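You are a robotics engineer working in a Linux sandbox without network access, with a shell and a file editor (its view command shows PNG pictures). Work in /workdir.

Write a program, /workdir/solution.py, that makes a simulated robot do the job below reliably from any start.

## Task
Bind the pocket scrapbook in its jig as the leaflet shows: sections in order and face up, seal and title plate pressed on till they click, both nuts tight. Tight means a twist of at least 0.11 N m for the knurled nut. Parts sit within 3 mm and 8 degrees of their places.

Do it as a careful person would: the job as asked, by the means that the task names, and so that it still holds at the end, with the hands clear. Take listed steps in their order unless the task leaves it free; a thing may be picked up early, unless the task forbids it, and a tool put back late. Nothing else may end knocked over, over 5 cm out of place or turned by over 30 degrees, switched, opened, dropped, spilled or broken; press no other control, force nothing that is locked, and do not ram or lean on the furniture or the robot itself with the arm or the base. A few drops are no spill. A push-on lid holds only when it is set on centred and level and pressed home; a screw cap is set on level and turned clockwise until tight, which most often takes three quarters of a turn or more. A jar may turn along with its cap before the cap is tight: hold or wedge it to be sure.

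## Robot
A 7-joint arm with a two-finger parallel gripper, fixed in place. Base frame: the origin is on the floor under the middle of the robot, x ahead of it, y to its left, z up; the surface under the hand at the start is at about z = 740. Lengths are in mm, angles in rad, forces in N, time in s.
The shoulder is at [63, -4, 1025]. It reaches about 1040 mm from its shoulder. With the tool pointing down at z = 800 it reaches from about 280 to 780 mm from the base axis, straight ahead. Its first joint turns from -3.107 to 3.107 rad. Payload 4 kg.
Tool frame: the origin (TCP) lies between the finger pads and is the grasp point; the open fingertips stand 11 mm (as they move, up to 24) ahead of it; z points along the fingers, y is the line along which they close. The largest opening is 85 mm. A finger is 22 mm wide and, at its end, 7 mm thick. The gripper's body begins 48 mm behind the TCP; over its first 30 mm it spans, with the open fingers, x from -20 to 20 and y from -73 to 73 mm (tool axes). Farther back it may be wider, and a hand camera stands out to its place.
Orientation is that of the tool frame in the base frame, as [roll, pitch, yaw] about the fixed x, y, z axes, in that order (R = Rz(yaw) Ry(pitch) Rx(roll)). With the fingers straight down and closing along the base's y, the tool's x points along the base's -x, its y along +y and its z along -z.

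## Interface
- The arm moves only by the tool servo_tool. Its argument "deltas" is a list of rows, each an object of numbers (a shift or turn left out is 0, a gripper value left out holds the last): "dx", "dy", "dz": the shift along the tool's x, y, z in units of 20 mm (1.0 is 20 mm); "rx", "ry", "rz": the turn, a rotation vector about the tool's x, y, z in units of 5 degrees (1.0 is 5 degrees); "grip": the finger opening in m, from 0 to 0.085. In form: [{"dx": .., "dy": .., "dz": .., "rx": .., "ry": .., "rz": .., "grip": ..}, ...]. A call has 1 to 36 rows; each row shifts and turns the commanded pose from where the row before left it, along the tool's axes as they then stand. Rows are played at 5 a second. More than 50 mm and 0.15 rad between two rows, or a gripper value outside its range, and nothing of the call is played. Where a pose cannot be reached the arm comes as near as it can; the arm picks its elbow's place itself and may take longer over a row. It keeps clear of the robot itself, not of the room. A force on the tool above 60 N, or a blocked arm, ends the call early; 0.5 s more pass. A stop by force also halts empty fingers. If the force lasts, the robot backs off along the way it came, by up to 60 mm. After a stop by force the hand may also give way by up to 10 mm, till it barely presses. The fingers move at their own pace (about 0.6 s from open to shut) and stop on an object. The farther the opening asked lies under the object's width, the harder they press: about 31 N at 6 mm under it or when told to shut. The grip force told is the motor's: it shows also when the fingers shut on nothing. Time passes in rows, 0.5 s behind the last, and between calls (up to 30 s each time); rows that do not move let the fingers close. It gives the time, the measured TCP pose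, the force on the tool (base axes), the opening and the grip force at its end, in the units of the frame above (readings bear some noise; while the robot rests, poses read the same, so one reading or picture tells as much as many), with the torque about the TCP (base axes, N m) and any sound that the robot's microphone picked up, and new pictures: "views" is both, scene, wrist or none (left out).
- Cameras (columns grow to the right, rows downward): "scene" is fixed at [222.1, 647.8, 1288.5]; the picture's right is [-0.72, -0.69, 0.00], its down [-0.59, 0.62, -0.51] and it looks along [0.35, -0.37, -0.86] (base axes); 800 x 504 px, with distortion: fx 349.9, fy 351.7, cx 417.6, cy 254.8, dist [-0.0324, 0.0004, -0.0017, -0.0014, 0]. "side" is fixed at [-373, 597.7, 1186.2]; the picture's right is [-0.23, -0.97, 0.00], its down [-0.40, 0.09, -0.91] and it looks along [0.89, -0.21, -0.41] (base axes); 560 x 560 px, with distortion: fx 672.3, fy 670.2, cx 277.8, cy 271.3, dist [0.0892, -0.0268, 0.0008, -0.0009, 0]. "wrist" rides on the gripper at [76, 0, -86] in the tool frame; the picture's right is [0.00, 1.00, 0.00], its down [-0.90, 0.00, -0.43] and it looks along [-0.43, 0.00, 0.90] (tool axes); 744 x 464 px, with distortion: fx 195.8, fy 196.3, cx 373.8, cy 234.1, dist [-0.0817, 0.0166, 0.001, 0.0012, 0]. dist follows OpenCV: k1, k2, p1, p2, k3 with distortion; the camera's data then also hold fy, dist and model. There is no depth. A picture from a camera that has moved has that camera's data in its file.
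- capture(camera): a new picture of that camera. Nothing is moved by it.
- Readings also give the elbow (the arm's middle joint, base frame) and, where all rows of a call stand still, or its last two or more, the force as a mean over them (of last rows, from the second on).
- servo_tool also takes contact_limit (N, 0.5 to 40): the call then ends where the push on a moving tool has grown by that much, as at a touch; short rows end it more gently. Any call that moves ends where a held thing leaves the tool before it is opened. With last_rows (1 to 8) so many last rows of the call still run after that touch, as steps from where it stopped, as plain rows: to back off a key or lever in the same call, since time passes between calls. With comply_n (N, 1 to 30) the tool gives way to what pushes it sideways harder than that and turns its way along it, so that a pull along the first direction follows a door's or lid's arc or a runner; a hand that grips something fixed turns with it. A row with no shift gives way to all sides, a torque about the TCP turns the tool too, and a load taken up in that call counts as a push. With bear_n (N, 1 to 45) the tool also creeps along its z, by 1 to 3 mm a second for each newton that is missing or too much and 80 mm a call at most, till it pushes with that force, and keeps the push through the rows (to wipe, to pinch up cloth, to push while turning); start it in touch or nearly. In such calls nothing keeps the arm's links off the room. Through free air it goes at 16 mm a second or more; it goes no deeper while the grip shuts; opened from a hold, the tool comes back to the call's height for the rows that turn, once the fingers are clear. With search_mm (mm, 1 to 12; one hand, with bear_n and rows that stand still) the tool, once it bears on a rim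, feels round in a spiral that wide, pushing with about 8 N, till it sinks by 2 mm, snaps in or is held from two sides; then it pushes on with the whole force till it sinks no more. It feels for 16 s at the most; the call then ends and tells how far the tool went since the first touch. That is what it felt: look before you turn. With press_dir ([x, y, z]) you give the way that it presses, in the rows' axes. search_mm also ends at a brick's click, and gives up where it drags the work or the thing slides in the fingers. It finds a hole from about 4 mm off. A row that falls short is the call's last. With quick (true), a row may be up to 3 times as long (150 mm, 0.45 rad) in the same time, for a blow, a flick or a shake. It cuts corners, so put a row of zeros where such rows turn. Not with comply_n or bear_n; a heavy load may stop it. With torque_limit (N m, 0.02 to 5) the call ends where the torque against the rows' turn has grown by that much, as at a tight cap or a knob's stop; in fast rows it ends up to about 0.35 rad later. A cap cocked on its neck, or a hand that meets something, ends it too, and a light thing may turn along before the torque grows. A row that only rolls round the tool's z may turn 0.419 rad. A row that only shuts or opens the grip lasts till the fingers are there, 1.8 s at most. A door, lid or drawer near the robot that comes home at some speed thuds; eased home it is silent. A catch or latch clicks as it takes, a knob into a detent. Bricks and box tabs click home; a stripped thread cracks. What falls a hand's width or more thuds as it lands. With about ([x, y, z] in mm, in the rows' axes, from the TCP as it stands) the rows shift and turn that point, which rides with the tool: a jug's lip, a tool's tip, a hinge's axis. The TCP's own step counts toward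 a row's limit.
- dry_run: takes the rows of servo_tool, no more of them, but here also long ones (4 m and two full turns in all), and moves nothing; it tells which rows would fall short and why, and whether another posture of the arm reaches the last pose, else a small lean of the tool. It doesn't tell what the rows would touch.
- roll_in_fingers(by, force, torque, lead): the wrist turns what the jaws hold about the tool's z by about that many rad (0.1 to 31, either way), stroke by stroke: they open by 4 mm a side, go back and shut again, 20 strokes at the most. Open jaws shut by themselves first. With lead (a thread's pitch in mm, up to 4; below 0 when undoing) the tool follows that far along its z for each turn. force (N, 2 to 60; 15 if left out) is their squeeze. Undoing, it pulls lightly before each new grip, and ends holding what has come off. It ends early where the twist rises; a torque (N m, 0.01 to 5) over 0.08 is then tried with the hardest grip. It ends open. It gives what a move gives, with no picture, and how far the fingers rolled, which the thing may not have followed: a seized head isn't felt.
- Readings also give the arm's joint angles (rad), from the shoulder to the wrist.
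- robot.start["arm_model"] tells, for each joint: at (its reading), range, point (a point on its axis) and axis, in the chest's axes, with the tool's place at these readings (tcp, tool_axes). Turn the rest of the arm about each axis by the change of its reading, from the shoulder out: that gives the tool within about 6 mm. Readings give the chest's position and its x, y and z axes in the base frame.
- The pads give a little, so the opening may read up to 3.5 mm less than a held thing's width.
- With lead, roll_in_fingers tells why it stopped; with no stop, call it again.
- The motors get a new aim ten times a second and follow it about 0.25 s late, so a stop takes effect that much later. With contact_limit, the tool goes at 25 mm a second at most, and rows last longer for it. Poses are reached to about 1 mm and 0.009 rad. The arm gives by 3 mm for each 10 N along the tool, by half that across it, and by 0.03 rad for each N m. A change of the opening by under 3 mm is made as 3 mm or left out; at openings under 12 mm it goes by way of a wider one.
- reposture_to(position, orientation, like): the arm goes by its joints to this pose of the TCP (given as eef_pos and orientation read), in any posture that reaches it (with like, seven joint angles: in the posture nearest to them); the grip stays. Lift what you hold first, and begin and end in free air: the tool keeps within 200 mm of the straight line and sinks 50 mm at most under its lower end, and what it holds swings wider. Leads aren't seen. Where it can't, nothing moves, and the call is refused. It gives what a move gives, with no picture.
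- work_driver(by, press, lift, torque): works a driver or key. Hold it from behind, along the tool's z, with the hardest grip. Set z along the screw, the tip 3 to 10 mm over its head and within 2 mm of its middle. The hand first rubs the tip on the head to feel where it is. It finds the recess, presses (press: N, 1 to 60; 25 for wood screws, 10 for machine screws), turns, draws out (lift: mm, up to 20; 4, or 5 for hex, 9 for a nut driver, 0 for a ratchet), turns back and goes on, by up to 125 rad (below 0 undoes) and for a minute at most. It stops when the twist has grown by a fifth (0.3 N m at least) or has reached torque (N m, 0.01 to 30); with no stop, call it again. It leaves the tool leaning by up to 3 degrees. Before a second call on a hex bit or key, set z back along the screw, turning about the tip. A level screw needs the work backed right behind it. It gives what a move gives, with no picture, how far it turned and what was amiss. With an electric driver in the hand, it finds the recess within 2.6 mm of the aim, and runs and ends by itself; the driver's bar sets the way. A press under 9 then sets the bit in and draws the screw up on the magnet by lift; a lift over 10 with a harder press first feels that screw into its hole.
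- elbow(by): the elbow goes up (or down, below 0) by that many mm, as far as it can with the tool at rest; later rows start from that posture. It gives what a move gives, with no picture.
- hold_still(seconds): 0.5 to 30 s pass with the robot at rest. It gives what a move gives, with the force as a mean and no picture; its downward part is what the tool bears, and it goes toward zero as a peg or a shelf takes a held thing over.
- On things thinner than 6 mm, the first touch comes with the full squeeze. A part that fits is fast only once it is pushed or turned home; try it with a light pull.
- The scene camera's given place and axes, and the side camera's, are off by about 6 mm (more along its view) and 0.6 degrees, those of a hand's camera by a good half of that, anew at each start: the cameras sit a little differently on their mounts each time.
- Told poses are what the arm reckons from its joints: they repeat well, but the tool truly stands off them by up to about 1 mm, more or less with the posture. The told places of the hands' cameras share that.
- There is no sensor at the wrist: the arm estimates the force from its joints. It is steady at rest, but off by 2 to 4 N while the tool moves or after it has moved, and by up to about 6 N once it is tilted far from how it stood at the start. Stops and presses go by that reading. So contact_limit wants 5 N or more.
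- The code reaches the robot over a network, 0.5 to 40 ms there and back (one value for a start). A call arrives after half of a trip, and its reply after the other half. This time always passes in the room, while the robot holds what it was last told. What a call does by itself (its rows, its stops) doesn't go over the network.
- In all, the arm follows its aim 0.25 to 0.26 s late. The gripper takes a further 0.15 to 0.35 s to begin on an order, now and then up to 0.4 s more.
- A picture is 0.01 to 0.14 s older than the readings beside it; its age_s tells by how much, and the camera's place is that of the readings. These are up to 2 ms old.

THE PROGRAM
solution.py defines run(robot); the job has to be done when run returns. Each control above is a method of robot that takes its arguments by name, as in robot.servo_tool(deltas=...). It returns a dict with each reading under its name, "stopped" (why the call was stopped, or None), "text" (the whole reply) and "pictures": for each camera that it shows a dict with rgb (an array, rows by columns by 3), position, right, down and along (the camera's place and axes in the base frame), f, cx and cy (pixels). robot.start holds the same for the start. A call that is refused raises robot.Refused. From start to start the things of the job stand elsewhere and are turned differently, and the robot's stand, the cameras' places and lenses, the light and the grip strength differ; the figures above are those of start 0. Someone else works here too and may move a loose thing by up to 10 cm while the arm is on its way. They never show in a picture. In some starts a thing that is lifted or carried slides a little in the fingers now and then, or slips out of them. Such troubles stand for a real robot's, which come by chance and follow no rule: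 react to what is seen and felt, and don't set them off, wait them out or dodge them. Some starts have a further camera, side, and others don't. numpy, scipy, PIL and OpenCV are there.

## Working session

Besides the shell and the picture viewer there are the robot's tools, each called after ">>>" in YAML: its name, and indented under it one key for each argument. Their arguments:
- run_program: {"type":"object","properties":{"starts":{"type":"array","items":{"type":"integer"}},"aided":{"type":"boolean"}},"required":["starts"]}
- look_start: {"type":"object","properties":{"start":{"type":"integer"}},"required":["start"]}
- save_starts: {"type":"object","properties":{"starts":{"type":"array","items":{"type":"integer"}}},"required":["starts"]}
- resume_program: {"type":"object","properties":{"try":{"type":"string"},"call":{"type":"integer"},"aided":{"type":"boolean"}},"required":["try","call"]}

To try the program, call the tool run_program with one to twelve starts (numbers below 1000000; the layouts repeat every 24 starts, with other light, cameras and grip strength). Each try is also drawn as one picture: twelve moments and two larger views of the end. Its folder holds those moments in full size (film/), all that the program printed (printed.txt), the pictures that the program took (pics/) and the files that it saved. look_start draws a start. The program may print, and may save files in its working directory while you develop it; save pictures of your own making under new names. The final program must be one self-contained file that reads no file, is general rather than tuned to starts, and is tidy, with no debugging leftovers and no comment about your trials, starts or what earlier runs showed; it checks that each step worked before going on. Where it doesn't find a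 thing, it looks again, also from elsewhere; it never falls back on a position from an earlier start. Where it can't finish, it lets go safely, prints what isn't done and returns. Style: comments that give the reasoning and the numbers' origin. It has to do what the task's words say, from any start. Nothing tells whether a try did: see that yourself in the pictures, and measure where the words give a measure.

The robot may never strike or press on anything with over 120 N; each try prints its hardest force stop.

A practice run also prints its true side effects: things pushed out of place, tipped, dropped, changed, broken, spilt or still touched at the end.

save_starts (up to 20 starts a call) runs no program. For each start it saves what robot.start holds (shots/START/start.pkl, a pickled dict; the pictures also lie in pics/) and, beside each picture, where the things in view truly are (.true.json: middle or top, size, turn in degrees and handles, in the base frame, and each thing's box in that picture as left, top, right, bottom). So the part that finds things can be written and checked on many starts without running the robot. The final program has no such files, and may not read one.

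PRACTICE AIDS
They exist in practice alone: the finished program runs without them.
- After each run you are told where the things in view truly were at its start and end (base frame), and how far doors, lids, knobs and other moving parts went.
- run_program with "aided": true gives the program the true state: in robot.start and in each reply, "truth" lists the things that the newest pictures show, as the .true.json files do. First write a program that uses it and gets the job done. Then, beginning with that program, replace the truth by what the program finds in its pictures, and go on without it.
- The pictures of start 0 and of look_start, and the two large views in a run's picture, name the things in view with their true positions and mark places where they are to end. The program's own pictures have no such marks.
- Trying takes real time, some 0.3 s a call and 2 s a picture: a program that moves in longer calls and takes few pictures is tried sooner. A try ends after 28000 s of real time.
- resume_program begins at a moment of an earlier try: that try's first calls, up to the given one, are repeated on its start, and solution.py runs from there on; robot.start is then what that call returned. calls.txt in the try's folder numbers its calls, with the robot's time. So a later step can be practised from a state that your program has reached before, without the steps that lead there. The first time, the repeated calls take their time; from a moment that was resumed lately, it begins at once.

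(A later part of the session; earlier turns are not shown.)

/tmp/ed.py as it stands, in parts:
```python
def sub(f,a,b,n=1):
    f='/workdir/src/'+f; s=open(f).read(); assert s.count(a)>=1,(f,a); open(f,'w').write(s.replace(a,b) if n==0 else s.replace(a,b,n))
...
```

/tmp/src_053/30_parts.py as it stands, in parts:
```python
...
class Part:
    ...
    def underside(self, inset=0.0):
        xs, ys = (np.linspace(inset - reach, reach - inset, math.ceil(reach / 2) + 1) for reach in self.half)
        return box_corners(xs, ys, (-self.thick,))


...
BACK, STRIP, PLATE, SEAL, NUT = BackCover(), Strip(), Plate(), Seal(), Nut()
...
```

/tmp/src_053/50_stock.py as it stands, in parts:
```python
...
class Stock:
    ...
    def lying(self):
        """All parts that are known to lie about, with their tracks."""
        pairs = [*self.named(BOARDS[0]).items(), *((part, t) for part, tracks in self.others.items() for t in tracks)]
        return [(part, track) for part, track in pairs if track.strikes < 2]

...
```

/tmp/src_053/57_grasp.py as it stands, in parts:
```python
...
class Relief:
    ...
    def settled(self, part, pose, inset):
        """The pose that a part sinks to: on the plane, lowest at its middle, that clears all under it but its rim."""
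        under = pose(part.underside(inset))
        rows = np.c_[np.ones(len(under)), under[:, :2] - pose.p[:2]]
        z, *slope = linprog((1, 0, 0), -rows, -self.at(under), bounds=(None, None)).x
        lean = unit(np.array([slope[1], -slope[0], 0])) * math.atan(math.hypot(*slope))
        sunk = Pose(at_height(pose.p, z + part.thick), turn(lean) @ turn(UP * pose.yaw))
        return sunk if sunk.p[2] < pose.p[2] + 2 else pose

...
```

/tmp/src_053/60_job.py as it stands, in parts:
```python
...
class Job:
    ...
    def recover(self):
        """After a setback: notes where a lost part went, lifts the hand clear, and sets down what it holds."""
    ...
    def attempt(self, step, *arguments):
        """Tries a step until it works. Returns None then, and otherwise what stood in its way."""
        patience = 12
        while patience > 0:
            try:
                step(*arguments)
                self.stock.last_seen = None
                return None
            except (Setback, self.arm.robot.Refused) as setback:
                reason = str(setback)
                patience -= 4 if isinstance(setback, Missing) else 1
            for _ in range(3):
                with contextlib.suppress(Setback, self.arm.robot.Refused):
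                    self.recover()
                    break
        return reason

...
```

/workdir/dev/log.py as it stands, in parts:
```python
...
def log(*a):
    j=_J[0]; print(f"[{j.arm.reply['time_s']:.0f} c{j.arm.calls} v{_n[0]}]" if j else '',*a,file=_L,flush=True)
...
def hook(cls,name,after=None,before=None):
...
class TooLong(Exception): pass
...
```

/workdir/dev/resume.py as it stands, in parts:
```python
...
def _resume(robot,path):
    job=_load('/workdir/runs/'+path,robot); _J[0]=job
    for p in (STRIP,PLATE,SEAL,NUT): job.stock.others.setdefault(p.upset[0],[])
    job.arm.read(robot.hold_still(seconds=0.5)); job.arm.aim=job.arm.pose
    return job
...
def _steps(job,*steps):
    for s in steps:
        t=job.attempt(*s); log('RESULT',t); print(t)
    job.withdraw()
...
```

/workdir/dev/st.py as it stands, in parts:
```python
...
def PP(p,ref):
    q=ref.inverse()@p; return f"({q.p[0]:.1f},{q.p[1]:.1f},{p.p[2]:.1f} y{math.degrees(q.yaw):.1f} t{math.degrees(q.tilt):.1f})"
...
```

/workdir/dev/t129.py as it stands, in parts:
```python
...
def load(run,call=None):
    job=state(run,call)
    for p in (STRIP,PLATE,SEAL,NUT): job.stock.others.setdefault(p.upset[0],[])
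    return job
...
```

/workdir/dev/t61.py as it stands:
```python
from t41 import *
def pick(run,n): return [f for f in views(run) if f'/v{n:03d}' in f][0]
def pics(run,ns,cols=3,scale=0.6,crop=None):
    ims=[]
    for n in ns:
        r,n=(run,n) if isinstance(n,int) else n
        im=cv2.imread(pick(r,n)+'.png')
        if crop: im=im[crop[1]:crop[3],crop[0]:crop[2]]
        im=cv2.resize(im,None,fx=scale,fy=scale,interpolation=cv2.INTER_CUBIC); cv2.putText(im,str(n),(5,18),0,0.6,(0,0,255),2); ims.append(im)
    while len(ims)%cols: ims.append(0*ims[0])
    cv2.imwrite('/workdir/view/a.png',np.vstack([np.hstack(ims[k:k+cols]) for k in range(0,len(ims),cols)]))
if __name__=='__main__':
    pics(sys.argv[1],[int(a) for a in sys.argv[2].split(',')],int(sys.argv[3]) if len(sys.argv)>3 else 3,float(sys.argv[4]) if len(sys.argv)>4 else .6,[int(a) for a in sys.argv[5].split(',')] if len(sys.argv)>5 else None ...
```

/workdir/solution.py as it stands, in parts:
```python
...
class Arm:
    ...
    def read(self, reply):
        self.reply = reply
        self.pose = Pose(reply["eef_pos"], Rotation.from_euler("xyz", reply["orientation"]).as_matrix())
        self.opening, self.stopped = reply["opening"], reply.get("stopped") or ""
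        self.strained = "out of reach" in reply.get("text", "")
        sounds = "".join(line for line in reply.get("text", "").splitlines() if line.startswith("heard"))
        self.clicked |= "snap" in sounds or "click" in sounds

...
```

```bash
cd /workdir; cat src/50_stock.py
```

```text
# ---------------------------------------------------------------- the loose parts on the table

# What is known to be free, in the jig's frame: the table goes on some way beyond the racks at either side, and
# the leaflet leans back from about 170 mm behind the jig.
RACKS_END, FREE_SIDE, FREE_FRONT, FREE_BACK = 330.0, 410.0, -185.0, 170.0
RACK_SLOTS = box_corners((-88, 0, 88), (-70, 70), (0,))  # each row lies on two rails, 39 mm off its middle


def table_colour(view, jig):
    """The bare table's colour, which stands for the light and the camera's colour cast."""
    rgb, seen, _ = view.plan(Pose(at_height(jig.p, TABLE), jig.R), (380, 170), 2.0)
    rgb = cv2.GaussianBlur(rgb, (0, 0), 1)
    rough = cv2.GaussianBlur(np.abs(cv2.Laplacian(rgb.mean(-1), cv2.CV_32F)), (0, 0), 2)
    high, low = rgb.max(-1), rgb.min(-1)
    return np.median(rgb[seen & (high < 235) & (low > 0.68 * high) & (rough < np.percentile(rough[seen], 40))], 0)


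def looks(view, pose, table):
    """What tells the boards apart, and how far this picture can be trusted with it (0 to 1).

    Pale paper burns out in full light, so only the shadiest third of the margin and of the page is used.
    """
    rgb, seen, points = view.plan(pose, (24, 49), 1.0)
    x, y, _ = np.moveaxis(pose.local(points), -1, 0)
    margin, page = seen & (x < -13) & (np.abs(np.abs(y) - 35) > 6), seen & (x > -8)
    if margin.sum() < 150 or page.sum() < 600:
        return np.zeros(len(LOOKS_SPREAD)), 0.0
    colour = np.log((np.clip(rgb, 0, 255) + 8) / (table + 8)).astype(np.float32)

    def blurred(region, mm):
        mask = np.repeat(region[..., None], 3, -1).astype(np.float32)
        return cv2.GaussianBlur(colour * mask, (0, 0), mm) / (cv2.GaussianBlur(mask, (0, 0), mm) + 1e-6)

    def shadiest(region, mm):
        light = blurred(region, mm).mean(-1)
        return region & (light <= np.percentile(light[region], 35))

    shady_margin, shady_page = shadiest(margin, 2), shadiest(page, 10)
    paper = np.median(colour[shady_margin], 0)
    printing = (colour - blurred(page, 4))[shady_page]
    strength = np.sqrt((printing ** 2).mean()) + 0.002
    ink, hues = printing.mean(1) / strength, (printing[:, ::2] - printing[:, 1:2]) / strength
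    features = np.r_[paper[::2] - paper[1], paper.mean(), hues.std(0), ink @ hues / len(ink),
                     (ink ** 3).mean() / (ink.std() + 0.01) ** 3, math.log(strength)]
    white = (rgb[shady_page].min(-1) > 240).mean()
    clipped = np.mean([(rgb[region].max(-1) > 250).mean() for region in (shady_margin, shady_page)])
    near = min(1.0, 200 / np.linalg.norm(view.camera.p - pose.p))
    return features, (1 - white) * (1 - 0.7 * clipped) * near ** 2


# Each board's looks run from the first row, in shade, to the second, in glare. Columns: the paper's red and blue
# against its green, and its lightness; how much the print varies in red and blue; how these go with its darkness;
# how sparse the print is, and how strong. All but the sparseness stem from logarithms of the colours.
LOOKS = np.array([
    [(0.06, 0.03, -0.26, 0.43, 0.18, -0.07, -0.05, -1.02, -2.29),  # road map
     (0.03, 0.10, 0.47, 0.96, 0.30, -0.23, -0.17, -2.08, -3.33)],
    [(1.06, -0.37, -0.68, 0.72, 0.29, -0.62, 0.24, -0.42, -1.33),  # marbled
     (0.44, -0.11, 0.09, 0.73, 0.38, -0.60, 0.30, -0.82, -2.38)],
    [(-0.26, -0.26, -0.61, 0.58, 0.33, -0.15, 0.24, -1.69, -2.67),  # ledger
     (-0.20, -0.11, 0.33, 1.33, 0.14, -0.81, 0.05, -2.02, -3.23)],
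    [(0.23, -1.25, -0.38, 0.13, 0.71, -0.10, 0.51, -1.33, -1.73),  # bus ticket
     (-0.03, -0.08, 0.40, 0.35, 0.47, -0.26, 0.42, -1.44, -2.48)],
    [(0.29, 0.41, -0.78, 0.53, 0.42, 0.10, -0.27, -0.18, -1.76),  # postage
     (0.17, 0.33, 0.34, 0.68, 0.42, 0.51, -0.33, -1.29, -1.90)],
    [(0.12, -0.16, 0.01, 0.08, 0.17, -0.05, 0.13, -3.75, -2.52),  # music
     (0.01, 0.09, 0.38, 0.28, 0.82, -0.22, 0.63, -2.80, -2.00)],
    [(-0.48, 0.27, -0.39, 0.52, 0.25, 0.42, -0.17, -1.10, -2.00),  # blue patterned
     (-0.30, 0.13, 0.40, 1.21, 0.20, 0.85, -0.12, -1.63, -3.08)],
    [(0.56, -0.92, -0.38, 0.59, 1.26, -0.15, 0.36, -3.59, -1.84),  # moth
     (0.08, -0.20, 0.25, 0.32, 0.61, -0.20, 0.21, -3.68, -2.05)],
    [(0.10, -0.06, -1.06, 0.21, 0.26, -0.05, 0.10, -1.58, -2.54),  # dictionary
     (0.05, 0.05, 0.20, 0.11, 0.12, -0.02, 0.01, -2.17, -3.06)],
    [(0.44, 0.11, -0.12, 0.42, 0.46, -0.12, 0.28, -2.86, -2.40),  # shell
     (0.02, 0.11, 0.44, 0.57, 0.53, -0.49, 0.38, -3.09, -2.84)],
    [(-0.23, -0.10, -1.27, 0.12, 0.23, -0.05, 0.20, -0.85, -1.58),  # front cover
     (-0.20, -0.08, -0.78, 0.21, 0.67, -0.19, 0.55, -1.17, -1.42)],
])
LOOKS_SPREAD = np.array((0.04, 0.05, 0.29, 0.06, 0.08, 0.05, 0.06, 0.51, 0.34))


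def misfit(features):
    """For each board, how unlike it these looks are. One stray feature counts for little."""
    offset, span = (features - LOOKS[:, 0]) / LOOKS_SPREAD, (LOOKS[:, 1] - LOOKS[:, 0]) / LOOKS_SPREAD
    glare = np.clip((offset * span).sum(-1) / (span ** 2).sum(-1), -0.15, 1.15)
    return 3 * np.log1p((offset - glare[:, None] * span) ** 2 / 5).sum(-1)


MOST_DOUBT = 25.0  # true sightings stay under 20
CLEAR_LEAD = 12.0  # of a naming over the next best; good pictures give 15 to 60


class Track:
    """A thing seen on the table, and what all its pictures say."""

    def __init__(self, pose):
        self.pose, self.quality = pose, 0.0
        self.strikes = 0  # close looks and grips that didn't bear it out
        self.failed = []  # tool poses and openings with which it wasn't seen or couldn't be taken
        # Until a picture shows its print, it is a poor likeness of every board.
        self.misfits, self.weight = np.full(len(BOARDS), 1.2), 0.1

    def learn(self, features, weight):
        # The best pictures count far more than the many from afar.
        self.misfits, self.weight = self.misfits + weight ** 2 * misfit(features), self.weight + weight ** 2

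    def doubt(self, part):
        doubt = 20 * (1 - self.quality) + 5 * self.strikes
        if part in BOARDS:  # what it is more like some other board counts twice
            doubt += (2 * self.misfits[BOARDS.index(part)] - self.misfits.min()) / self.weight
        return doubt


class Stock:
    """The parts that still lie about. The boards share one list, and are told apart all together."""

    def __init__(self, book, table):
        self.book, self.table = book, table
        self.layout = book.pose  # where the jig stood at first, which tells where the table is free
        self.boards = []
        self.others = {form: [] for part in (BACK, PLATE, SEAL, STRIP, NUT) for form in (part, *part.upset)}
        self.last_seen = None  # the last pose of the part in work, if it is no longer where it was laid out
        self.disturbed = set()  # parts that the jaws have closed on, or that were sought in vain
        self.bare = []  # free points of the table
        self.racks = []
        self.tray = []  # the top of the emblems' tray, once that is seen

    def tracks(self, part):
        return self.others.get(part, self.boards)

    def note(self, view, part, centre, half, rests):
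        """Searches a picture for parts of this kind, and returns the tracks of those seen."""
        seen, eye = [], view.camera.p
        aimed_at = [track for track in self.tracks(part) if level_gap(track.pose.p, centre) < 10]
        fits = part.sightings(view, centre, half, rests, [track.pose for track in aimed_at], bool(self.last_seen))
        for fit in part.distinct([fit for fit in fits if self.possible(part, fit.pose, eye)], eye):
            features, weight = looks(view, fit.pose, self.table) if part in BOARDS else (None, 0.0)

            def same(track):
                contrary = weight and weight * (misfit(features)[track.misfits.argmin()] - misfit(features).min())
                return (level_gap(track.pose.p, fit.pose.p) < part.spacing and track not in seen
                        and (alike(track.pose, fit.pose, 6, 0.1) or contrary < 4))

            track = next(filter(same, self.tracks(part)), None)
            if track is None:
                if self.off_table(view, part, fit.pose):
                    continue
                track = Track(self.last_seen or self.layout)
                self.tracks(part).append(track)
            if track in aimed_at or fit.quality > track.quality:
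                track.pose, track.quality = part.nearest(fit.pose, track.pose), max(track.quality, fit.quality)
            if weight:
                track.learn(features, weight * fit.quality)
            seen.append(track)
        return seen

    def possible(self, part, pose, eye):
        """Only the book is high enough to prop a part up steeply, or far over the racks. A small part lies on it or not."""
        prop = self.book.height_at(pose.p, 2 if part.small else max(part.half))
        if part.small:
            highest = max(prop, RAILS) + part.thick + 8
        else:
            highest = JIG_TOP + POST_HEIGHT + 15 if prop else RAILS + 25
        return (TABLE - 5 < pose.p[2] < highest and pose.tilt < (1.3 if prop else 0.45)
                and not self.book.explains(part, pose, eye))

    def doubts(self, part):
        """The wanted parts of this kind, and a row of doubts for each: about every track, then about having none."""
        wanted = [board for board in BOARDS if board not in self.book.layers] if part in BOARDS else [part]
        rows = [[track.doubt(p) for track in self.tracks(part)] + [MOST_DOUBT] * len(wanted) for p in wanted]
        return wanted, np.array(rows, ndmin=2)

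    def named(self, part):
        """The track of each part of this kind that has one."""
        tracks, (wanted, doubts) = self.tracks(part), self.doubts(part)
        return {p: tracks[column] for p, column in zip(wanted, linear_sum_assignment(doubts)[1]) if column < len(tracks)}

    def unclear(self):
        """The tracks that would get other names, or lose theirs, at little cost."""
        doubts, tracks = self.doubts(BOARDS[0])[1], set()
        rows, columns = linear_sum_assignment(doubts)
        for row, column in zip(rows, columns):
            changed = doubts.copy()
            changed[row, column if column < len(self.boards) else slice(len(self.boards), None)] = 1e3
            others = linear_sum_assignment(changed)[1]
            if changed[rows, others].sum() - doubts[rows, columns].sum() < CLEAR_LEAD or column >= len(self.boards):
                tracks.update(columns[columns != others], others[columns != others])
        return [track for k, track in enumerate(self.boards) if k in tracks]

    def likeliest(self, part):
        """The form in which the part most likely lies, and its track; None if it has none."""
        found = [(form, track) for form in (part, *part.upset) if (track := self.named(form).get(form))]
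        return min(found, key=lambda pair: pair[1].doubt(pair[0]) + 5 * (pair[0] is not part), default=None)

    def lying(self):
        """All parts that are known to lie about, with their tracks."""
        pairs = [*self.named(BOARDS[0]).items(), *((part, t) for part, tracks in self.others.items() for t in tracks)]
        return [(part, track) for part, track in pairs if track.strikes < 2]

    def blocks(self, without):
        """The tops of the racks, the tray and the parts, as poses and half sizes, but for what was seen at one place."""
        floors = [(rack.at_height(RACK_FLOOR), (122, 123)) for rack in self.racks]
        rails = [(rack.at_height(RAILS) @ Pose((0, y, 0)), (120, 4)) for rack in self.racks for y in (-109, -31, 31, 109)]
        parts = [(track.pose, part.half) for part, track in self.lying() if level_gap(track.pose.p, without) > 8]
        return floors + rails + self.tray + parts

    def put(self, part, track, pose):
        track.pose, track.strikes, track.failed = pose, 0, []
        self.tracks(part).append(track)

    def forget(self, part, track):
        self.tracks(part).remove(track)

    def start_over(self, part):
        """Drops the tracks that were given up, so that a new search judges those places afresh."""
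        self.disturbed.add(part)
        for form in (part, *part.upset):
            self.tracks(form)[:] = [track for track in self.tracks(form) if track.strikes < 2]

    def note_tray(self, plate):
        """A title plate that lies as it was laid out tells where the tray is. The seal is on it, the same way up."""
        if not self.last_seen and abs(plate.p[2] - PLATE.thick - RAILS) < 1.5:
            self.others[SEAL] = [Track(plate @ Pose((-64, 0, SEAL.thick - PLATE.thick)))]
            self.tray = [((plate @ Pose((-32, 0, 0))).at_height(TRAY), (50, 23))]

    def note_racks(self):
        """Each of the two racks stands where its slots suit the most boards."""
        points, self.racks = np.array([track.pose.p for track in self.named(BOARDS[0]).values()]), []
        while len(points) >= 3:
            racks = [Pose.level(point, self.layout.yaw + yaw) @ Pose(-slot)
                     for point, slot, yaw in itertools.product(points, RACK_SLOTS, np.arange(-0.9, 0.9, 0.01))]
            gaps = np.array([np.linalg.norm((rack(RACK_SLOTS)[:, None] - points)[..., :2], axis=-1).min(0) for rack in racks])
            chosen = np.minimum(gaps, 8).sum(1).argmin()
            if (gaps[chosen] < 8).sum() < 3:
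                return
            self.racks.append(racks[chosen])
            points = points[gaps[chosen] >= 8]

    def table_top(self, view, centre, half):
        """Points at the table's height round centre, and how far (mm) each lies inside the bare table."""
        plan = Plan(view, at_height(centre, TABLE), half, 2.0)
        hue = np.log(cv2.GaussianBlur(np.maximum(plan.rgb, 0), (0, 0), 1.5) + 8) - np.log(self.table + 8)
        bare = plan.seen & (plan.steepness < 0.05) & (np.ptp(hue, axis=-1) < 0.2)
        room = plan.step * cv2.distanceTransform(np.pad(bare, 1).astype(np.uint8), cv2.DIST_L2, 5)[1:-1, 1:-1]
        # The leaflet, a wall and the floor are as plain as the table, but don't join up with what lies round the racks.
        patches = cv2.connectedComponents((room > 3).astype(np.uint8))[1]
        x, y, _ = np.moveaxis(self.layout.local(plan.points), -1, 0)
        round_racks = (room > 3) & (np.abs(x) < RACKS_END) & (FREE_FRONT + 35 < y) & (y < FREE_BACK)
        return plan.points, room * np.isin(patches, patches[round_racks])

    def note_bare(self, view):
        """Notes points of the table, between the racks' front and back, with room for a board."""
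        points, room = (grid[::10, ::10] for grid in self.table_top(view, view.camera.p, 480))
        self.bare += [point for point in points[room > 64] if np.all(np.abs(self.layout.local(point)[:2]) < (560, 130))]

    def off_table(self, view, part, pose):
        """Whether this is on the leaflet or beyond the table's edge: so far out, a real part has the table round it."""
        if FREE_FRONT < self.layout.local(pose.p)[1] < FREE_BACK:
            return False
        foot = pose.along_sight(view.camera.p, TABLE).p
        points, room = self.table_top(view, foot, 300)
        return (room[np.abs(np.linalg.norm(points - foot, axis=-1) - max(part.half) - 13) < 8] > 0).mean() < 0.25
```

```bash
cd /workdir/dev; cat t129.py; ls ../runs/053_start230 | grep state | tail -4; python t61.py 053_start230 168,169,170,175 2 1.0
```

```text
from st import *
def load(run,call=None):
    job=state(run,call)
    for p in (STRIP,PLATE,SEAL,NUT): job.stock.others.setdefault(p.upset[0],[])
    return job
def scan(run,call,part,ns,half=270,rests=(TABLE,RAILS),forms=None):
    job=load(run,call); job.stock.last_seen=job.stock.layout
    for n in ns:
        v=lv(pick(run,n),None)
        for form in forms or (part,*part.upset):
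            job.stock.others[form]=[]; t=time.time()
            r=job.stock.note(v,form,v.camera.p,half,rests)
            if r: print(n,form.name,[(PP(t.pose,job.stock.layout),round(float(t.quality),2)) for t in r],f'{time.time()-t:.1f}s',flush=True)
if __name__=='__main__':
    scan('035_start223',441,STRIP,[155,156,157,158,159,160,173,174,175,176,177,178,179,180],forms=STRIP.upset)
    scan('034_start213',488,PLATE,[165,166,167,170,172,173,174,175,176,177,178])
state439.pkl
state476.pkl
state581.pkl
state66.pkl
```

View /workdir/view/a.png

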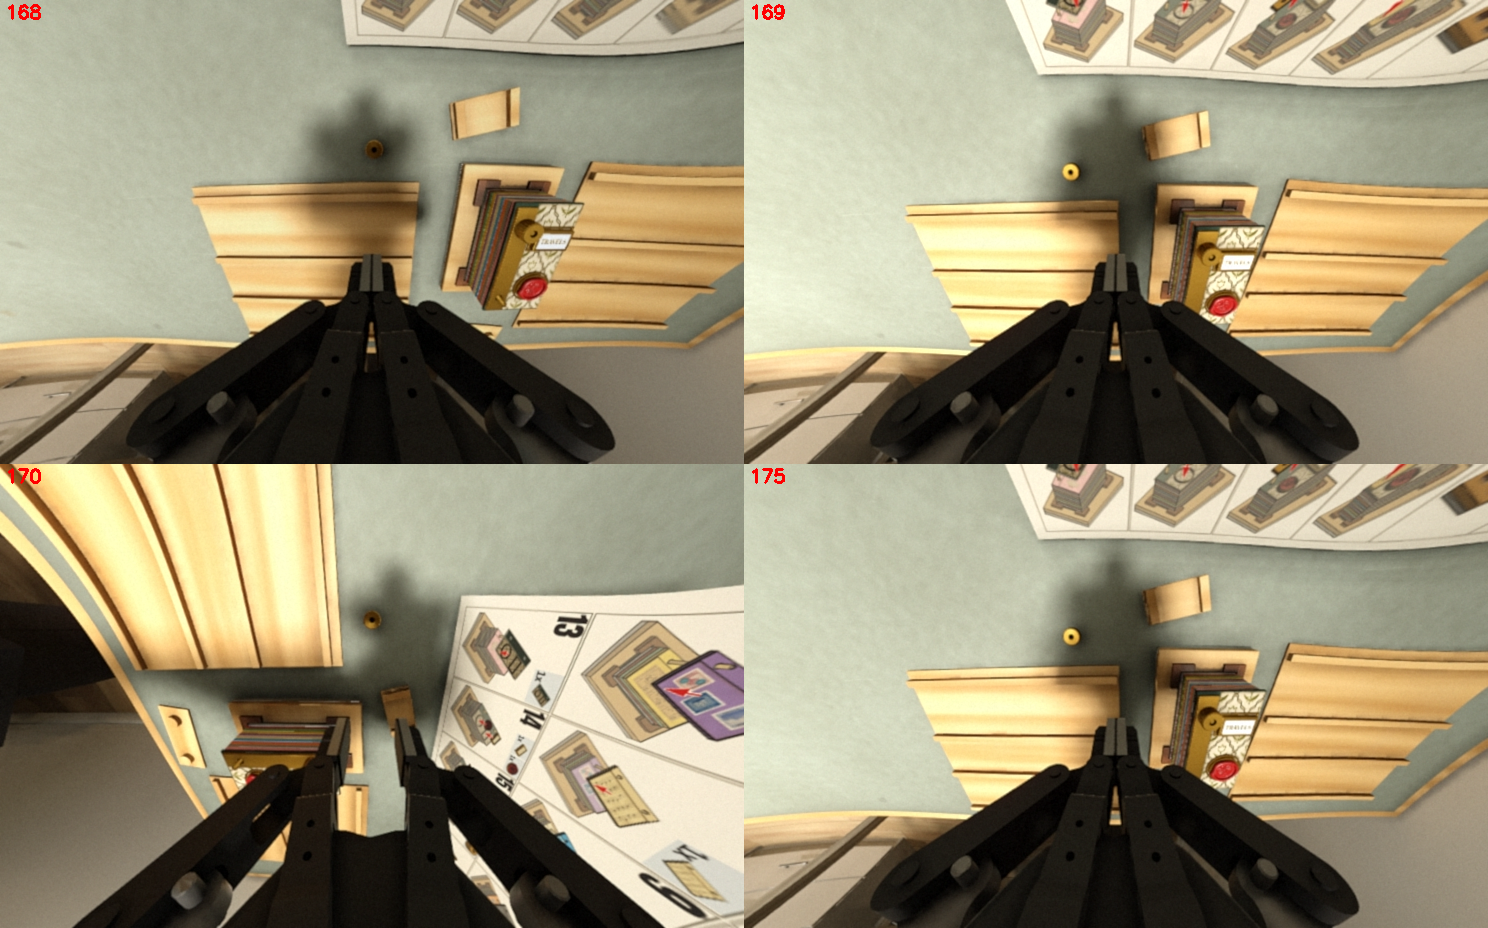

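```bash
cd /workdir/dev; cat > t140.py <<'E'
from t129 import *
job=load('053_start230',581); s=job.stock
print([(p.name,PP(t.pose,s.layout),round(float(t.quality),2),t.strikes) for p,t in s.lying()])
print('racks',[PP(r,s.layout) for r in s.racks], 'tray',[PP(r[0],s.layout) for r in s.tray])
for f in (NUT,*NUT.upset,SEAL,PLATE,STRIP,*STRIP.upset):
    print(f.name,[len(f.underside(i)) for i in (0,2.5,5)],f.half)
E
python t140.py; grep -n "def underside" -A8 ../src/30_parts.py
```

```text
[('brass strip', '(-101.2,98.5,751.9 y-71.9 t1.2)', 0.51, 0), ('nut', '(-133.7,86.5,750.5 y135.1 t0.0)', 0.7, 0)]
racks ['(209.3,-45.7,755.9 y-2.9 t0.0)', '(-210.2,-67.1,755.5 y0.6 t0.0)'] tray ['(12.6,-172.7,746.0 y-8.1 t0.0)']
nut [25, 25, 25] (8.0, 8.0)
tipped nut [20, 20, 20] (5.25, 8.0)
seal [64, 64, 64] (14.0, 14.0)
title plate [54, 54, 54] (15.0, 9.0)
brass strip [135, 135, 135] (8.0, 51.0)
brass strip on its edge [54, 54, 54] (1.5, 51.0)
217:    def underside(self, inset=0.0):
218-        xs, ys = (np.linspace(inset - reach, reach - inset, math.ceil(reach / 2) + 1) for reach in self.half)
219-        return box_corners(xs, ys, (-self.thick,))
220-
221-
222-class Section(Part):
223-    half, thick, width = (27.0, 53.0), 4.4, 54.0
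224-    flat = rectangle(half)
225-    flips = (0.0, math.pi)
```

```bash
cd /workdir; cat dev/log.py; cat dev/resume.py; cat /tmp/m.py
```

```text
# ---- dev logging
import json,os,sys,time,traceback
np.set_printoptions(precision=2,suppress=True,linewidth=200)
_n=[0]; _J=[None]; _L=open('log.txt','w')
def log(*a):
    j=_J[0]; print(f"[{j.arm.reply['time_s']:.0f} c{j.arm.calls} v{_n[0]}]" if j else '',*a,file=_L,flush=True)
def save(view,tag,arm=None):
    f=f'v{_n[0]:03d}_{tag}'; _n[0]+=1
    cv2.imwrite(f+'.png',view.rgb[...,::-1].astype(np.uint8),[cv2.IMWRITE_PNG_COMPRESSION,1])
    R=view.told.R
    d=dict(position=view.told.p.tolist(),right=R[:,0].tolist(),down=R[:,1].tolist(),along=R[:,2].tolist(),f=view.focal[0],fy=view.focal[1],cx=view.middle[0],cy=view.middle[1],dist=view.dist.tolist(),opening=view.opening)
    d.update(eef=view.tool.p.tolist(),ori=Rotation.from_matrix(view.tool.R).as_euler('xyz').tolist(),mount=list(map(float,arm.mount)))
    json.dump(d,open(f+'.json','w')); view.name=f; return view
def P(p,ref=None):
    if ref is None and _J[0].book: ref=_J[0].stock.layout if _J[0].stock else _J[0].book.pose
    q=ref.inverse()@p if ref else p
    return f"({q.p[0]:.1f},{q.p[1]:.1f},{p.p[2]:.1f} y{math.degrees(q.yaw):.1f} t{math.degrees(q.tilt):.1f})"
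def hook(cls,name,after=None,before=None):
    old=getattr(cls,name) if cls else globals()[name]
    def new(*a,**k):
        if before: before(*a,**k)
        r=old(*a,**k)
        if after: after(r,*a,**k)
        return r
    if cls: setattr(cls,name,new)
    else: globals()[name]=new
Arm.calls=-1
def _read(r,self,reply):
    self.calls+=1
    if self.stopped and 'as much as was asked' not in self.stopped: log('STOP',self.stopped[:110],P(self.pose),reply['force'],self.opening)
    if 'heard' in reply.get('text',''): log('HEARD',[l for l in reply['text'].splitlines() if 'heard' in l],reply['force'])
hook(Arm,'read',_read)
def _look(r,self):
    self.calls+=1; f=sys._getframe(2)
    while f.f_code.co_name in('look_from','look_closely','new'): f=f.f_back
    save(r,f.f_code.co_name,self)
hook(Arm,'look',_look)
def _init(r,self,robot): _J[0]=self
hook(Job,'__init__',_init)
hook(Job,'calibrate',lambda r,self,*a:log('cal',r,self.book.pose.p,round(math.degrees(self.book.pose.yaw),2),self.arm.mount*[1,1,1,57.3,57.3,57.3]))
CAP=[70]; _n0=[0]
class TooLong(Exception): pass
import pickle
_PARTS={p.name:p for p in [v for v in list(globals().values()) if isinstance(v,Part)]+BOARDS+[f for q in (STRIP,PLATE,SEAL,NUT) for f in q.upset]}
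class _Pk(pickle.Pickler):
    def persistent_id(self,o): return 'C:'+o.__name__ if isinstance(o,type) and globals().get(o.__name__) is o else o.name if isinstance(o,Part) else 'ROBOT' if o is _J[0].arm.robot else 'REPLY' if o is _J[0].arm.reply else 'VIEWS' if o is _J[0].book_views else None
def _dump(job):
    with open(f'state{job.arm.calls}.pkl','wb') as f: _Pk(f).dump(job)
def _load(path,robot):
    class U(pickle.Unpickler):
        def persistent_load(self,n): return globals()[n[2:]] if n[:2]=='C:' else robot if n=='ROBOT' else robot.start if n=='REPLY' else [] if n=='VIEWS' else _PARTS[n]
    return U(open(path,'rb')).load()
def _at(self,step,*a):
    try: _dump(self)
    except Exception as e: log('nodump',e)
    _n0[0]=_n[0]; log('==',step.__name__,*[getattr(x,'name',x) for x in a],f'cpu {time.process_time():.0f}')
hook(Job,'attempt',before=_at)
def _cap(self):
    if _n[0]-_n0[0]>CAP[0]: _n0[0]=_n[0]; raise TooLong()
hook(Arm,'look',before=_cap)
def _ci(r,self,part):
    t,g=r; log(' grasp',part.name,P(t.pose),'side',round(math.degrees(g.side)),'lean',np.degrees(stance(g.tool)[1][:2]).round(),'roll',round(math.degrees(stance(g.over(t.pose))[0])),'cover',round(g.cover,1),'open',g.opening,'at',g.over(Pose((0,0,0)))((0,0,fingertip(g.width)))[:2].round(),'doubt',round(t.doubt(part),1))
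hook(Job,'close_in',_ci)
_D=open('data.jsonl','w')
def rec(kind,view,part,pose,**k):
    print(json.dumps(dict(kind=kind,view=view.name,part=part.name,p=pose.p.tolist(),R=pose.R.tolist(),table=_J[0].stock.table.tolist(),**k)),file=_D,flush=True)
def _me(r,part,views,guess):
    log('  locate q',round(r.quality,2),P(r.pose),'from',P(guess))
    for v in views: rec('measure',v,part,r.pose,q=r.quality)
hook(Part,'locate',_me)
def _note(r,self,view,part,centre,half,rests):
    for t in r: rec('note',view,part,t.pose,q=t.quality)
    if part not in BOARDS or self.last_seen: log('  note',part.name,[(P(t.pose),round(float(t.quality),2)) for t in r])
hook(Stock,'note',_note)
def _sb(r,self):
    for b in BOARDS:
        t=self.stock.named(b).get(b)
        log('  ',b.name,*((P(t.pose),'q',round(t.quality,2),'doubt',round(t.doubt(b),1),'next',round(min(t.doubt(o) for o in BOARDS if o is not b),1),'rival',round(min(o.doubt(b) for o in self.stock.boards if o is not t),1)) if t else ('NONE',)))
    nm=self.stock.named(BOARDS[0]).values(); log('   tracks',len(self.stock.boards),'bare',len(self.stock.bare),'false',[(P(t.pose),round(float(t.quality),2),round(min(t.doubt(b) for b in BOARDS))) for t in self.stock.boards if t not in nm])
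hook(Job,'survey_boards',_sb)
hook(Stock,'unclear',lambda r,self:r and log('  unclear',[P(t.pose) for t in r]))
_F=[]
hook(Part,'in_jaws',lambda r,part,view,pose,side,pads:_F.__setitem__(slice(None),[view,r]))
hook(Part,'fit',lambda r,part,views,guess,sigma,*a:(tuple(sigma[:4]) in (JUST_GRIPPED[:4],UNMOVED[:4])) and _S.__setitem__(0,r))
_S=[None]
def _ch(r,self,view,first=False):
    d=self.grasp.tool@self.held; e=self.grasp.tool@self.seen
    log('  hold' if not r else '  hold MOVED',d.p,np.degrees(turn_vector(d.R)),*(('seen',e.p) if self.grasp.part.small else ()),'sup',round(_S[0].support,2),round(_F[1].support,2),'op',self.arm.opening)
    rec('held',_F[0],self.grasp.part,self.arm.pose@self.seen,q=_S[0].quality)
hook(Job,'check_hold',_ch)
hook(Book,'search',lambda r,self,views:log('  search',P(r.pose),round(r.support,2),round(r.shown,2)))
def _bf(r,self,views,guess):
    d=guess.inverse()@r.pose; log('  bookfit'+' WEAK'*(not self.bears_out(r)),len(views),d.p[:2],round(math.degrees(d.yaw),1),'sup',round(r.support,2),'shown',round(r.shown,2))
hook(Book,'fit',_bf)
def _ob(r,part,views,seat):
    d=seat.inverse()@r.pose; log('  on_book',d.p,np.degrees(turn_vector(d.R)),'sup',round(r.support,2),'q',round(r.quality,2))
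hook(Part,'on_book',_ob)
def _feel(r,self,goal,**k):
    if r or sys._getframe(2).f_code.co_name not in('reach_down','recover'): log('  feel',sys._getframe(2).f_code.co_name,r,'above goal',round(self.pose.p[2]-goal.p[2],1),'side',(self.pose.p-goal.p)[:2],'F',self.reply['force'])
hook(Arm,'feel',_feel)
hook(Arm,'bear',lambda r,self,force,**k:log('  bear',force,P(self.pose),self.reply['force'],self.clicked,*([self.reply['text'].splitlines()[:3]] if k else [])))
hook(Arm,'roll',lambda r,self,**k:log('  roll',P(self.pose),self.reply['ft_torque'],'op',self.opening,'sw',round(self.swivel(),2),'j7',self.reply['joint angles'][6],[l for l in self.reply['text'].splitlines() if any(w in l for w in('rolled','stroke','stopped'))]))
hook(Job,'set_aside',lambda r,self:log(' SET ASIDE at',P(self.track.pose)))
hook(Job,'drag',before=lambda self,part,track:log(' DRAG',part.name,P(track.pose)))
hook(Job,'set_right',before=lambda self:log(' SET RIGHT'))
hook(Job,'roomy_place',lambda r,self,*a:log('  roomy',P(r),'tool',P(self.tool_for(r)),np.degrees(stance(self.tool_for(r))[0]).round()))
hook(Arm,'wipe',lambda r,self,way,force:log('  wiped',way,P(self.pose),self.reply['force']))
hook(Arm,'grip',lambda r,self,opening:sys._getframe(2).f_code.co_name=='grip_on' and log('  grip',round(opening),self.opening,self.reply['force']))
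hook(Job,'refind_book',before=lambda *a:log(' REFIND BOOK'))
hook(Job,'touch',lambda r,self,point:log(' TOUCH',round(r,1)))
hook(Job,'reach_down',lambda r,self,track,grasp:(not r or grasp.part.small or grasp.cover<6) and log('  reach_down',r,P(track.pose),'over goal',round(track.pose.local(self.arm.pose.p)[2]-grasp.tool.p[2],1)))
hook(Job,'offer',lambda r,self,part,height,nudge=(0,0,0):(any(nudge) or part.small) and log('  offer',nudge,P(self.arm.pose),'goal',P(r)))
hook(Job,'recover',before=lambda self:log(' recover',type(sys.exc_info()[1]).__name__,P(self.arm.pose),self.arm.opening))
hook(Arm,'straighten',lambda r,self:log('  straighten swivel',round(self.swivel(),2)))
hook(Job,'nut_is_on',lambda r,self:r and log('  NUT IS ON'))
hook(Arm,'raise_elbow',before=lambda self:abs(self.swivel())>.35 and log('  elbow',round(self.swivel(),2)))
hook(Job,'look_at_seal',lambda r,self:log('  SEAL close-up',P(r,self.book.seat(SEAL))))
_oi=Setback.__init__
def _si(self,m): log('SETBACK',m); _oi(self,m)
Setback.__init__=_si
_run=run
def run(robot):
    for name in ('servo_tool','roll_in_fingers','capture'):
        def wrapped(_f=getattr(robot,name),**k):
            try: return _f(**k)
            except robot.Refused as e: log('REFUSED',e); raise
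        try: setattr(robot,name,wrapped)
        except Exception: pass
    try: _run(robot)
    except TooLong: log('TOO LONG'); print('too long')
    except Exception: log(traceback.format_exc()); print('EXCEPTION')
    log('END',f'cpu {time.process_time():.0f}')


# ---- dev harness: goes on from a saved state
def _resume(robot,path):
    job=_load('/workdir/runs/'+path,robot); _J[0]=job
    for p in (STRIP,PLATE,SEAL,NUT): job.stock.others.setdefault(p.upset[0],[])
    job.arm.read(robot.hold_still(seconds=0.5)); job.arm.aim=job.arm.pose
    return job
def _lost(job,part,at):
    job.stock.tracks(part).clear() if part is not NUT else None
    job.stock.disturbed.add(part); job.stock.last_seen=job.stock.layout@Pose.level(at[:3],at[3])
def _steps(job,*steps):
    for s in steps:
        t=job.attempt(*s); log('RESULT',t); print(t)
    job.withdraw()
def run(robot):
    try: _main(robot)
    except TooLong: log('TOO LONG'); print('too long')
    except Exception: log(traceback.format_exc()); print('EXCEPTION')
def _main(robot):
    job=_resume(robot,'048_start218/state761.pkl'); job.stock.last_seen=job.book.seat(NUT)
    job.stock.others[NUT]=[t for t in job.stock.others[NUT]]
    _steps(job,(job.screw_on_nut,),(job.screw_on_nut,))
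```

```bash
cd /workdir; cat > /tmp/e1.py <<'E'
import sys; sys.path.insert(0,'/tmp')
from ed import *
sub('57_grasp.py','under[:, :2] - pose.p[:2]]','under[:, :2] - under[:, :2].mean(0)]')
sub('60_job.py','''            except (Setback, self.arm.robot.Refused) as setback:
                reason''','''            except Exception as setback:  # a call that is refused, or a fit with no solution, is one too
                reason''')
sub('60_job.py','''                with contextlib.suppress(Setback, self.arm.robot.Refused):
                    self.recover()''','''                with contextlib.suppress(Exception):
                    self.recover()''')
s=open('/workdir/dev/log.py').read()
s=s.replace('class TooLong(Exception)','class TooLong(BaseException)')
s=s.replace("hook(Job,'attempt',before=_at)","""def _loud(f):
    @functools.wraps(f)
    def g(*a,**k):
        try: return f(*a,**k)
        except (Setback,_J[0].arm.robot.Refused): raise
        except Exception: log('EXCEPTION',traceback.format_exc()); print('EXCEPTION caught'); raise
    return g
_att=Job.attempt
Job.attempt=lambda self,step,*a:_att(self,_loud(step),*a)
Job.recover=_loud(Job.recover)
hook(Job,'attempt',before=_at)""")
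open('/workdir/dev/log.py','w').write(s)
E
python /tmp/e1.py
cat > /tmp/m.py <<'E'
def _main(robot):
    job=_resume(robot,'053_start230/state581.pkl')
    _steps(job,(job.screw_on_nut,))
E
bash dev/build.sh dev/log.py dev/resume.py /tmp/m.py; python -c "import ast;ast.parse(open('solution.py').read())"
```

```text
2693 solution.py
```

>>> resume_program:
  try: "053_start230"
  call: 581

```text
start 230: the program ran to its end; ended at 1253 s after 153 calls; force stops 0; side effects: none; picture: runs/054_start230/film.png
truly, at the start (base frame, mm): binding jig middle [385.0, -492.0, 751.0], turned -135.0 degrees; back cover middle [581.0, -152.0, 774.0], turned -167.0 degrees; road map section middle [252.0, -658.0, 753.0], turned -140.0 degrees; marbled section middle [498.0, -184.0, 753.0], turned -134.0 degrees; ledger section middle [157.0, -555.0, 753.0], turned -136.0 degrees; bus ticket section middle [474.0, -407.0, 753.0], turned -136.0 degrees; postage section middle [187.0, -718.0, 753.0], turned -140.0 degrees; music section middle [436.0, -247.0, 753.0], turned -134.0 degrees; blue patterned section middle [317.0, -599.0, 753.0], turned -136.0 degrees; moth section middle [598.0, -282.0, 753.0], turned -136.0 degrees; dictionary section middle [92.0, -614.0, 753.0], turned -140.0 degrees; shell section middle [536.0, -345.0, 753.0], turned -134.0 degrees; front cover middle [222.0, -495.0, 753.0], turned -138.0 degrees; brass spine strip middle [493.0, -551.0, 752.0], turned -31.0 degrees; bee seal medallion middle [281.0, -360.0, 754.0], turned -144.0 degrees; title plate middle [229.0, -397.0, 753.0], turned -144.0 degrees
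truly, at the end (base frame, mm): binding jig middle [385.0, -492.0, 751.0], turned -135.0 degrees; back cover middle [385.0, -491.0, 789.0], turned -136.0 degrees; road map section middle [385.0, -491.0, 763.0], turned -136.0 degrees; marbled section middle [385.0, -491.0, 768.0], turned -136.0 degrees; ledger section middle [386.0, -491.0, 772.0], turned -136.0 degrees; bus ticket section middle [385.0, -491.0, 777.0], turned -136.0 degrees; postage section middle [385.0, -491.0, 781.0], turned -136.0 degrees; music section middle [385.0, -491.0, 785.0], turned -136.0 degrees; blue patterned section middle [385.0, -491.0, 790.0], turned -136.0 degrees; moth section middle [385.0, -491.0, 794.0], turned -135.0 degrees; dictionary section middle [386.0, -491.0, 799.0], turned -136.0 degrees; shell section middle [385.0, -491.0, 803.0], turned -136.0 degrees; front cover middle [386.0, -491.0, 808.0], turned -135.0 degrees; brass spine strip middle [399.0, -478.0, 810.0], turned 45.0 degrees; bee seal medallion middle [362.0, -480.0, 812.0], turned -138.0 degrees; title plate middle [396.0, -515.0, 811.0], turned -136.0 degrees
None
```

```bash
cd /workdir; cut -c1-200 runs/054_start230/log.txt | head -70
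```

```text
[894 c582 v0] == screw_on_nut cpu 1
[898 c586 v2]   bookfit 2 [-0.28 -0.07] -0.2 sup 0.63 shown 0.95
[900 c588 v3]   note nut [('(-133.4,86.4,750.5 y135.1 t0.0)', 0.72)]
[902 c590 v4]   locate q 0.73 (-133.4,86.4,750.5 y135.1 t0.0) from (-133.4,86.4,750.5 y135.1 t0.0)
[905 c592 v4]  grasp nut (-133.4,86.6,756.5 y135.1 t0.0) side 315 lean [0. 0.] roll -1 cover 4.5 open 30 at [0. 0.] doubt 5.7
[910 c595 v4]   reach_down True (-133.4,86.6,756.5 y135.1 t0.0) over goal 1.0
[911 c596 v4]   grip 6 6.1 [-0.7, -0.3, 1.5]
[912 c597 v4]   grip 30 30.0 [-0.7, -0.4, 1.5]
[918 c601 v5]   note nut [('(-134.7,86.4,756.5 y135.1 t0.0)', 0.74)]
[920 c603 v6]   locate q 0.79 (-134.3,86.4,750.5 y135.1 t0.0) from (-134.7,86.4,756.5 y135.1 t0.0)
[922 c604 v6]  grasp nut (-134.7,86.4,756.5 y135.1 t0.0) side 30 lean [0. 0.] roll 73 cover 4.5 open 30 at [0. 0.] doubt 5.2
[926 c607 v6]   reach_down True (-134.7,86.4,756.5 y135.1 t0.0) over goal -0.2
[927 c608 v6]   grip 6 6.1 [0.4, -0.2, 0.9]
[928 c609 v6]   grip 30 30.0 [0.4, -0.2, 0.9]
[936 c613 v7]   note nut [('(-134.1,86.4,756.5 y135.1 t0.0)', 0.74)]
[938 c615 v8]   locate q 0.79 (-134.5,86.3,750.5 y135.1 t0.0) from (-134.1,86.4,756.5 y135.1 t0.0)
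[939 c616 v8]  grasp nut (-134.2,86.4,756.5 y135.1 t0.0) side 255 lean [0. 0.] roll -62 cover 4.6 open 30 at [0. 0.] doubt 5.2
[944 c619 v8]   reach_down True (-134.2,86.4,756.5 y135.1 t0.0) over goal -0.4
[945 c620 v8]   grip 6 5.7 [-0.9, 0.8, 2.3]
[946 c621 v8]   grip 30 29.6 [-0.9, 0.8, 2.3]
[952 c625 v9]   note nut [('(-134.0,86.7,756.5 y135.1 t0.0)', 0.82)]
[954 c627 v10]   locate q 0.77 (-134.0,86.5,750.5 y135.1 t0.0) from (-134.0,86.7,756.5 y135.1 t0.0)
[954 c627 v10]  DRAG nut (-134.0,86.7,756.5 y135.1 t0.0)
[960 c629 v10]   feel drag True above goal 6.8 side [-0.43 -0.07] F [0.3, 0.6, 2.4]
[962 c630 v10]   wiped [25.  0.  0.] (-150.1,104.3,775.0 y91.3 t0.1) [-4.5, 0.4, 8.7]
[965 c634 v11]   note nut [('(-145.0,99.9,750.5 y135.1 t0.0)', 0.7)]
[967 c636 v12]   note nut [('(-144.5,99.7,750.5 y135.1 t0.0)', 0.85)]
[969 c638 v13]   locate q 0.76 (-144.5,99.7,750.5 y135.1 t0.0) from (-144.5,99.7,750.5 y135.1 t0.0)
[969 c638 v13]  DRAG nut (-144.5,99.7,750.5 y135.1 t0.0)
[975 c640 v13]   feel drag True above goal 12.6 side [0.04 0.42] F [-2.3, 0.0, 3.4]
[977 c641 v13]   wiped [25.  0.  0.] (-159.6,117.7,775.2 y92.3 t0.3) [-5.6, -0.8, 9.6]
[981 c645 v14]   note nut [('(-156.2,113.5,750.5 y135.1 t0.0)', 0.68)]
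[982 c647 v15]   note nut [('(-155.8,113.7,750.5 y135.1 t0.0)', 0.79)]
[984 c649 v16]   locate q 0.74 (-155.8,113.8,750.5 y135.1 t0.0) from (-155.8,113.7,750.5 y135.1 t0.0)
[985 c650 v16]  grasp nut (-155.8,113.8,750.5 y135.1 t0.0) side 315 lean [0. 0.] roll -3 cover 9.0 open 30 at [0. 0.] doubt 4.3
[989 c652 v16]   feel reach_down True above goal 9.1 side [0.26 0.15] F [-0.7, -1.4, 3.5]
[990 c653 v16]   reach_down True (-155.8,113.8,750.7 y135.1 t0.0) over goal 0.3
[991 c654 v16]   grip 6 14.7 [0.8, 0.9, 1.1]
[991 c655 v17]   hold MOVED [-0.01  0.01 -0.22] [-0.06  0.06  0.33] seen [-0.09  1.51 -0.04] sup 0.77 0.66 op 14.7
[994 c658 v18]   bookfit WEAK 1 [ 1.79 -2.4 ] -0.4 sup 0.45 shown 0.52
[995 c659 v18]  REFIND BOOK
[1000 c664 v20]   search (-0.6,0.4,757.7 y0.2 t0.0) 0.67 1.0
[1006 c666 v21]   hold [-0.01  0.01 -0.22] [-0.06  0.06  0.33] seen [-0.09  1.51 -0.04] sup 0.78 0.79 op 14.7
[1006 c666 v21]   bookfit 1 [0.21 0.37] 0.6 sup 0.7 shown 0.85
[1009 c668 v21]   offer (0, 0, 0) (-19.6,-34.9,855.0 y74.6 t0.2) goal (-19.5,-34.7,837.0 y74.9 t0.1)
[1011 c670 v21]   feel set_nut True above goal 9.9 side [-0.57  0.12] F [-0.4, 0.8, 3.4]
[1021 c678 v21]   feel set_nut True above goal 9.8 side [ 0.43 -0.51] F [-1.2, -1.4, 2.9]
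[1022 c679 v21]   bear 8 (-19.4,-34.2,846.6 y75.1 t0.2) [-2.9, -0.3, 9.1] False
[1027 c683 v21]   feel set_nut True above goal 10.0 side [-0.22  1.02] F [-1.2, 0.2, 2.6]
[1028 c684 v21]   bear 8 (-19.6,-33.9,846.8 y74.7 t0.2) [-2.2, 1.7, 8.8] False
[1031 c687 v21]   feel set_nut True above goal 9.6 side [-0.23 -0.04] F [-0.9, 0.6, 2.5]
[1033 c688 v21]   bear 8 (-19.6,-35.8,846.4 y75.1 t0.4) [-2.0, 2.0, 8.6] False
[1042 c696 v21]   feel set_nut True above goal 5.1 side [ 0.06 -0.37] F [-1.3, 0.8, 1.6]
[1044 c697 v21]   bear 8 (-18.0,-34.7,842.0 y75.2 t0.1) [-2.7, 2.7, 8.2] False
[1088 c703 v21]   roll (-18.5,-35.9,840.0 y-76.3 t0.4) [0.04, 0.24, -0.06] op 24.8 sw 0.58 j7 -2.229 ['fingers rolled: 10.001', 'strokes: 4']
[1090 c705 v21]   elbow 0.58
[1138 c711 v21]   roll (-17.6,-35.6,840.6 y-76.1 t0.3) [-0.27, -0.22, 0.01] op 23.9 sw 0.5 j7 -2.285 ['fingers rolled: 10.001', 'strokes: 4']
[1141 c713 v21]   elbow 0.5
[1187 c718 v21]   roll (-18.4,-35.8,840.5 y-76.0 t0.2) [0.01, 0.0, 0.06] op 23.9 sw 0.48 j7 -2.3 ['fingers rolled: 10.001', 'strokes: 4']
[1190 c720 v21]   elbow 0.48
[1245 c728 v21] STOP the twist at the wrist rose to the torque asked for (-19.0,-35.7,841.0 y29.1 t0.1) [-1.1, -1.8, 2.8] 24.4
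[1245 c728 v21]   roll (-19.0,-35.7,841.0 y29.1 t0.1) [0.3, -0.2, 0.01] op 24.4 sw 0.01 j7 -0.857 ['fingers rolled: 7.697', 'strokes: 5', 'stopped: the twist at the wrist rose to the torque asked for'
[1250 c732 v21]   feel touch True above goal 5.2 side [0.31 0.07] F [0.0, 1.4, 3.0]
[1250 c732 v21]  TOUCH 1.2
[1252 c733 v21] RESULT None
```

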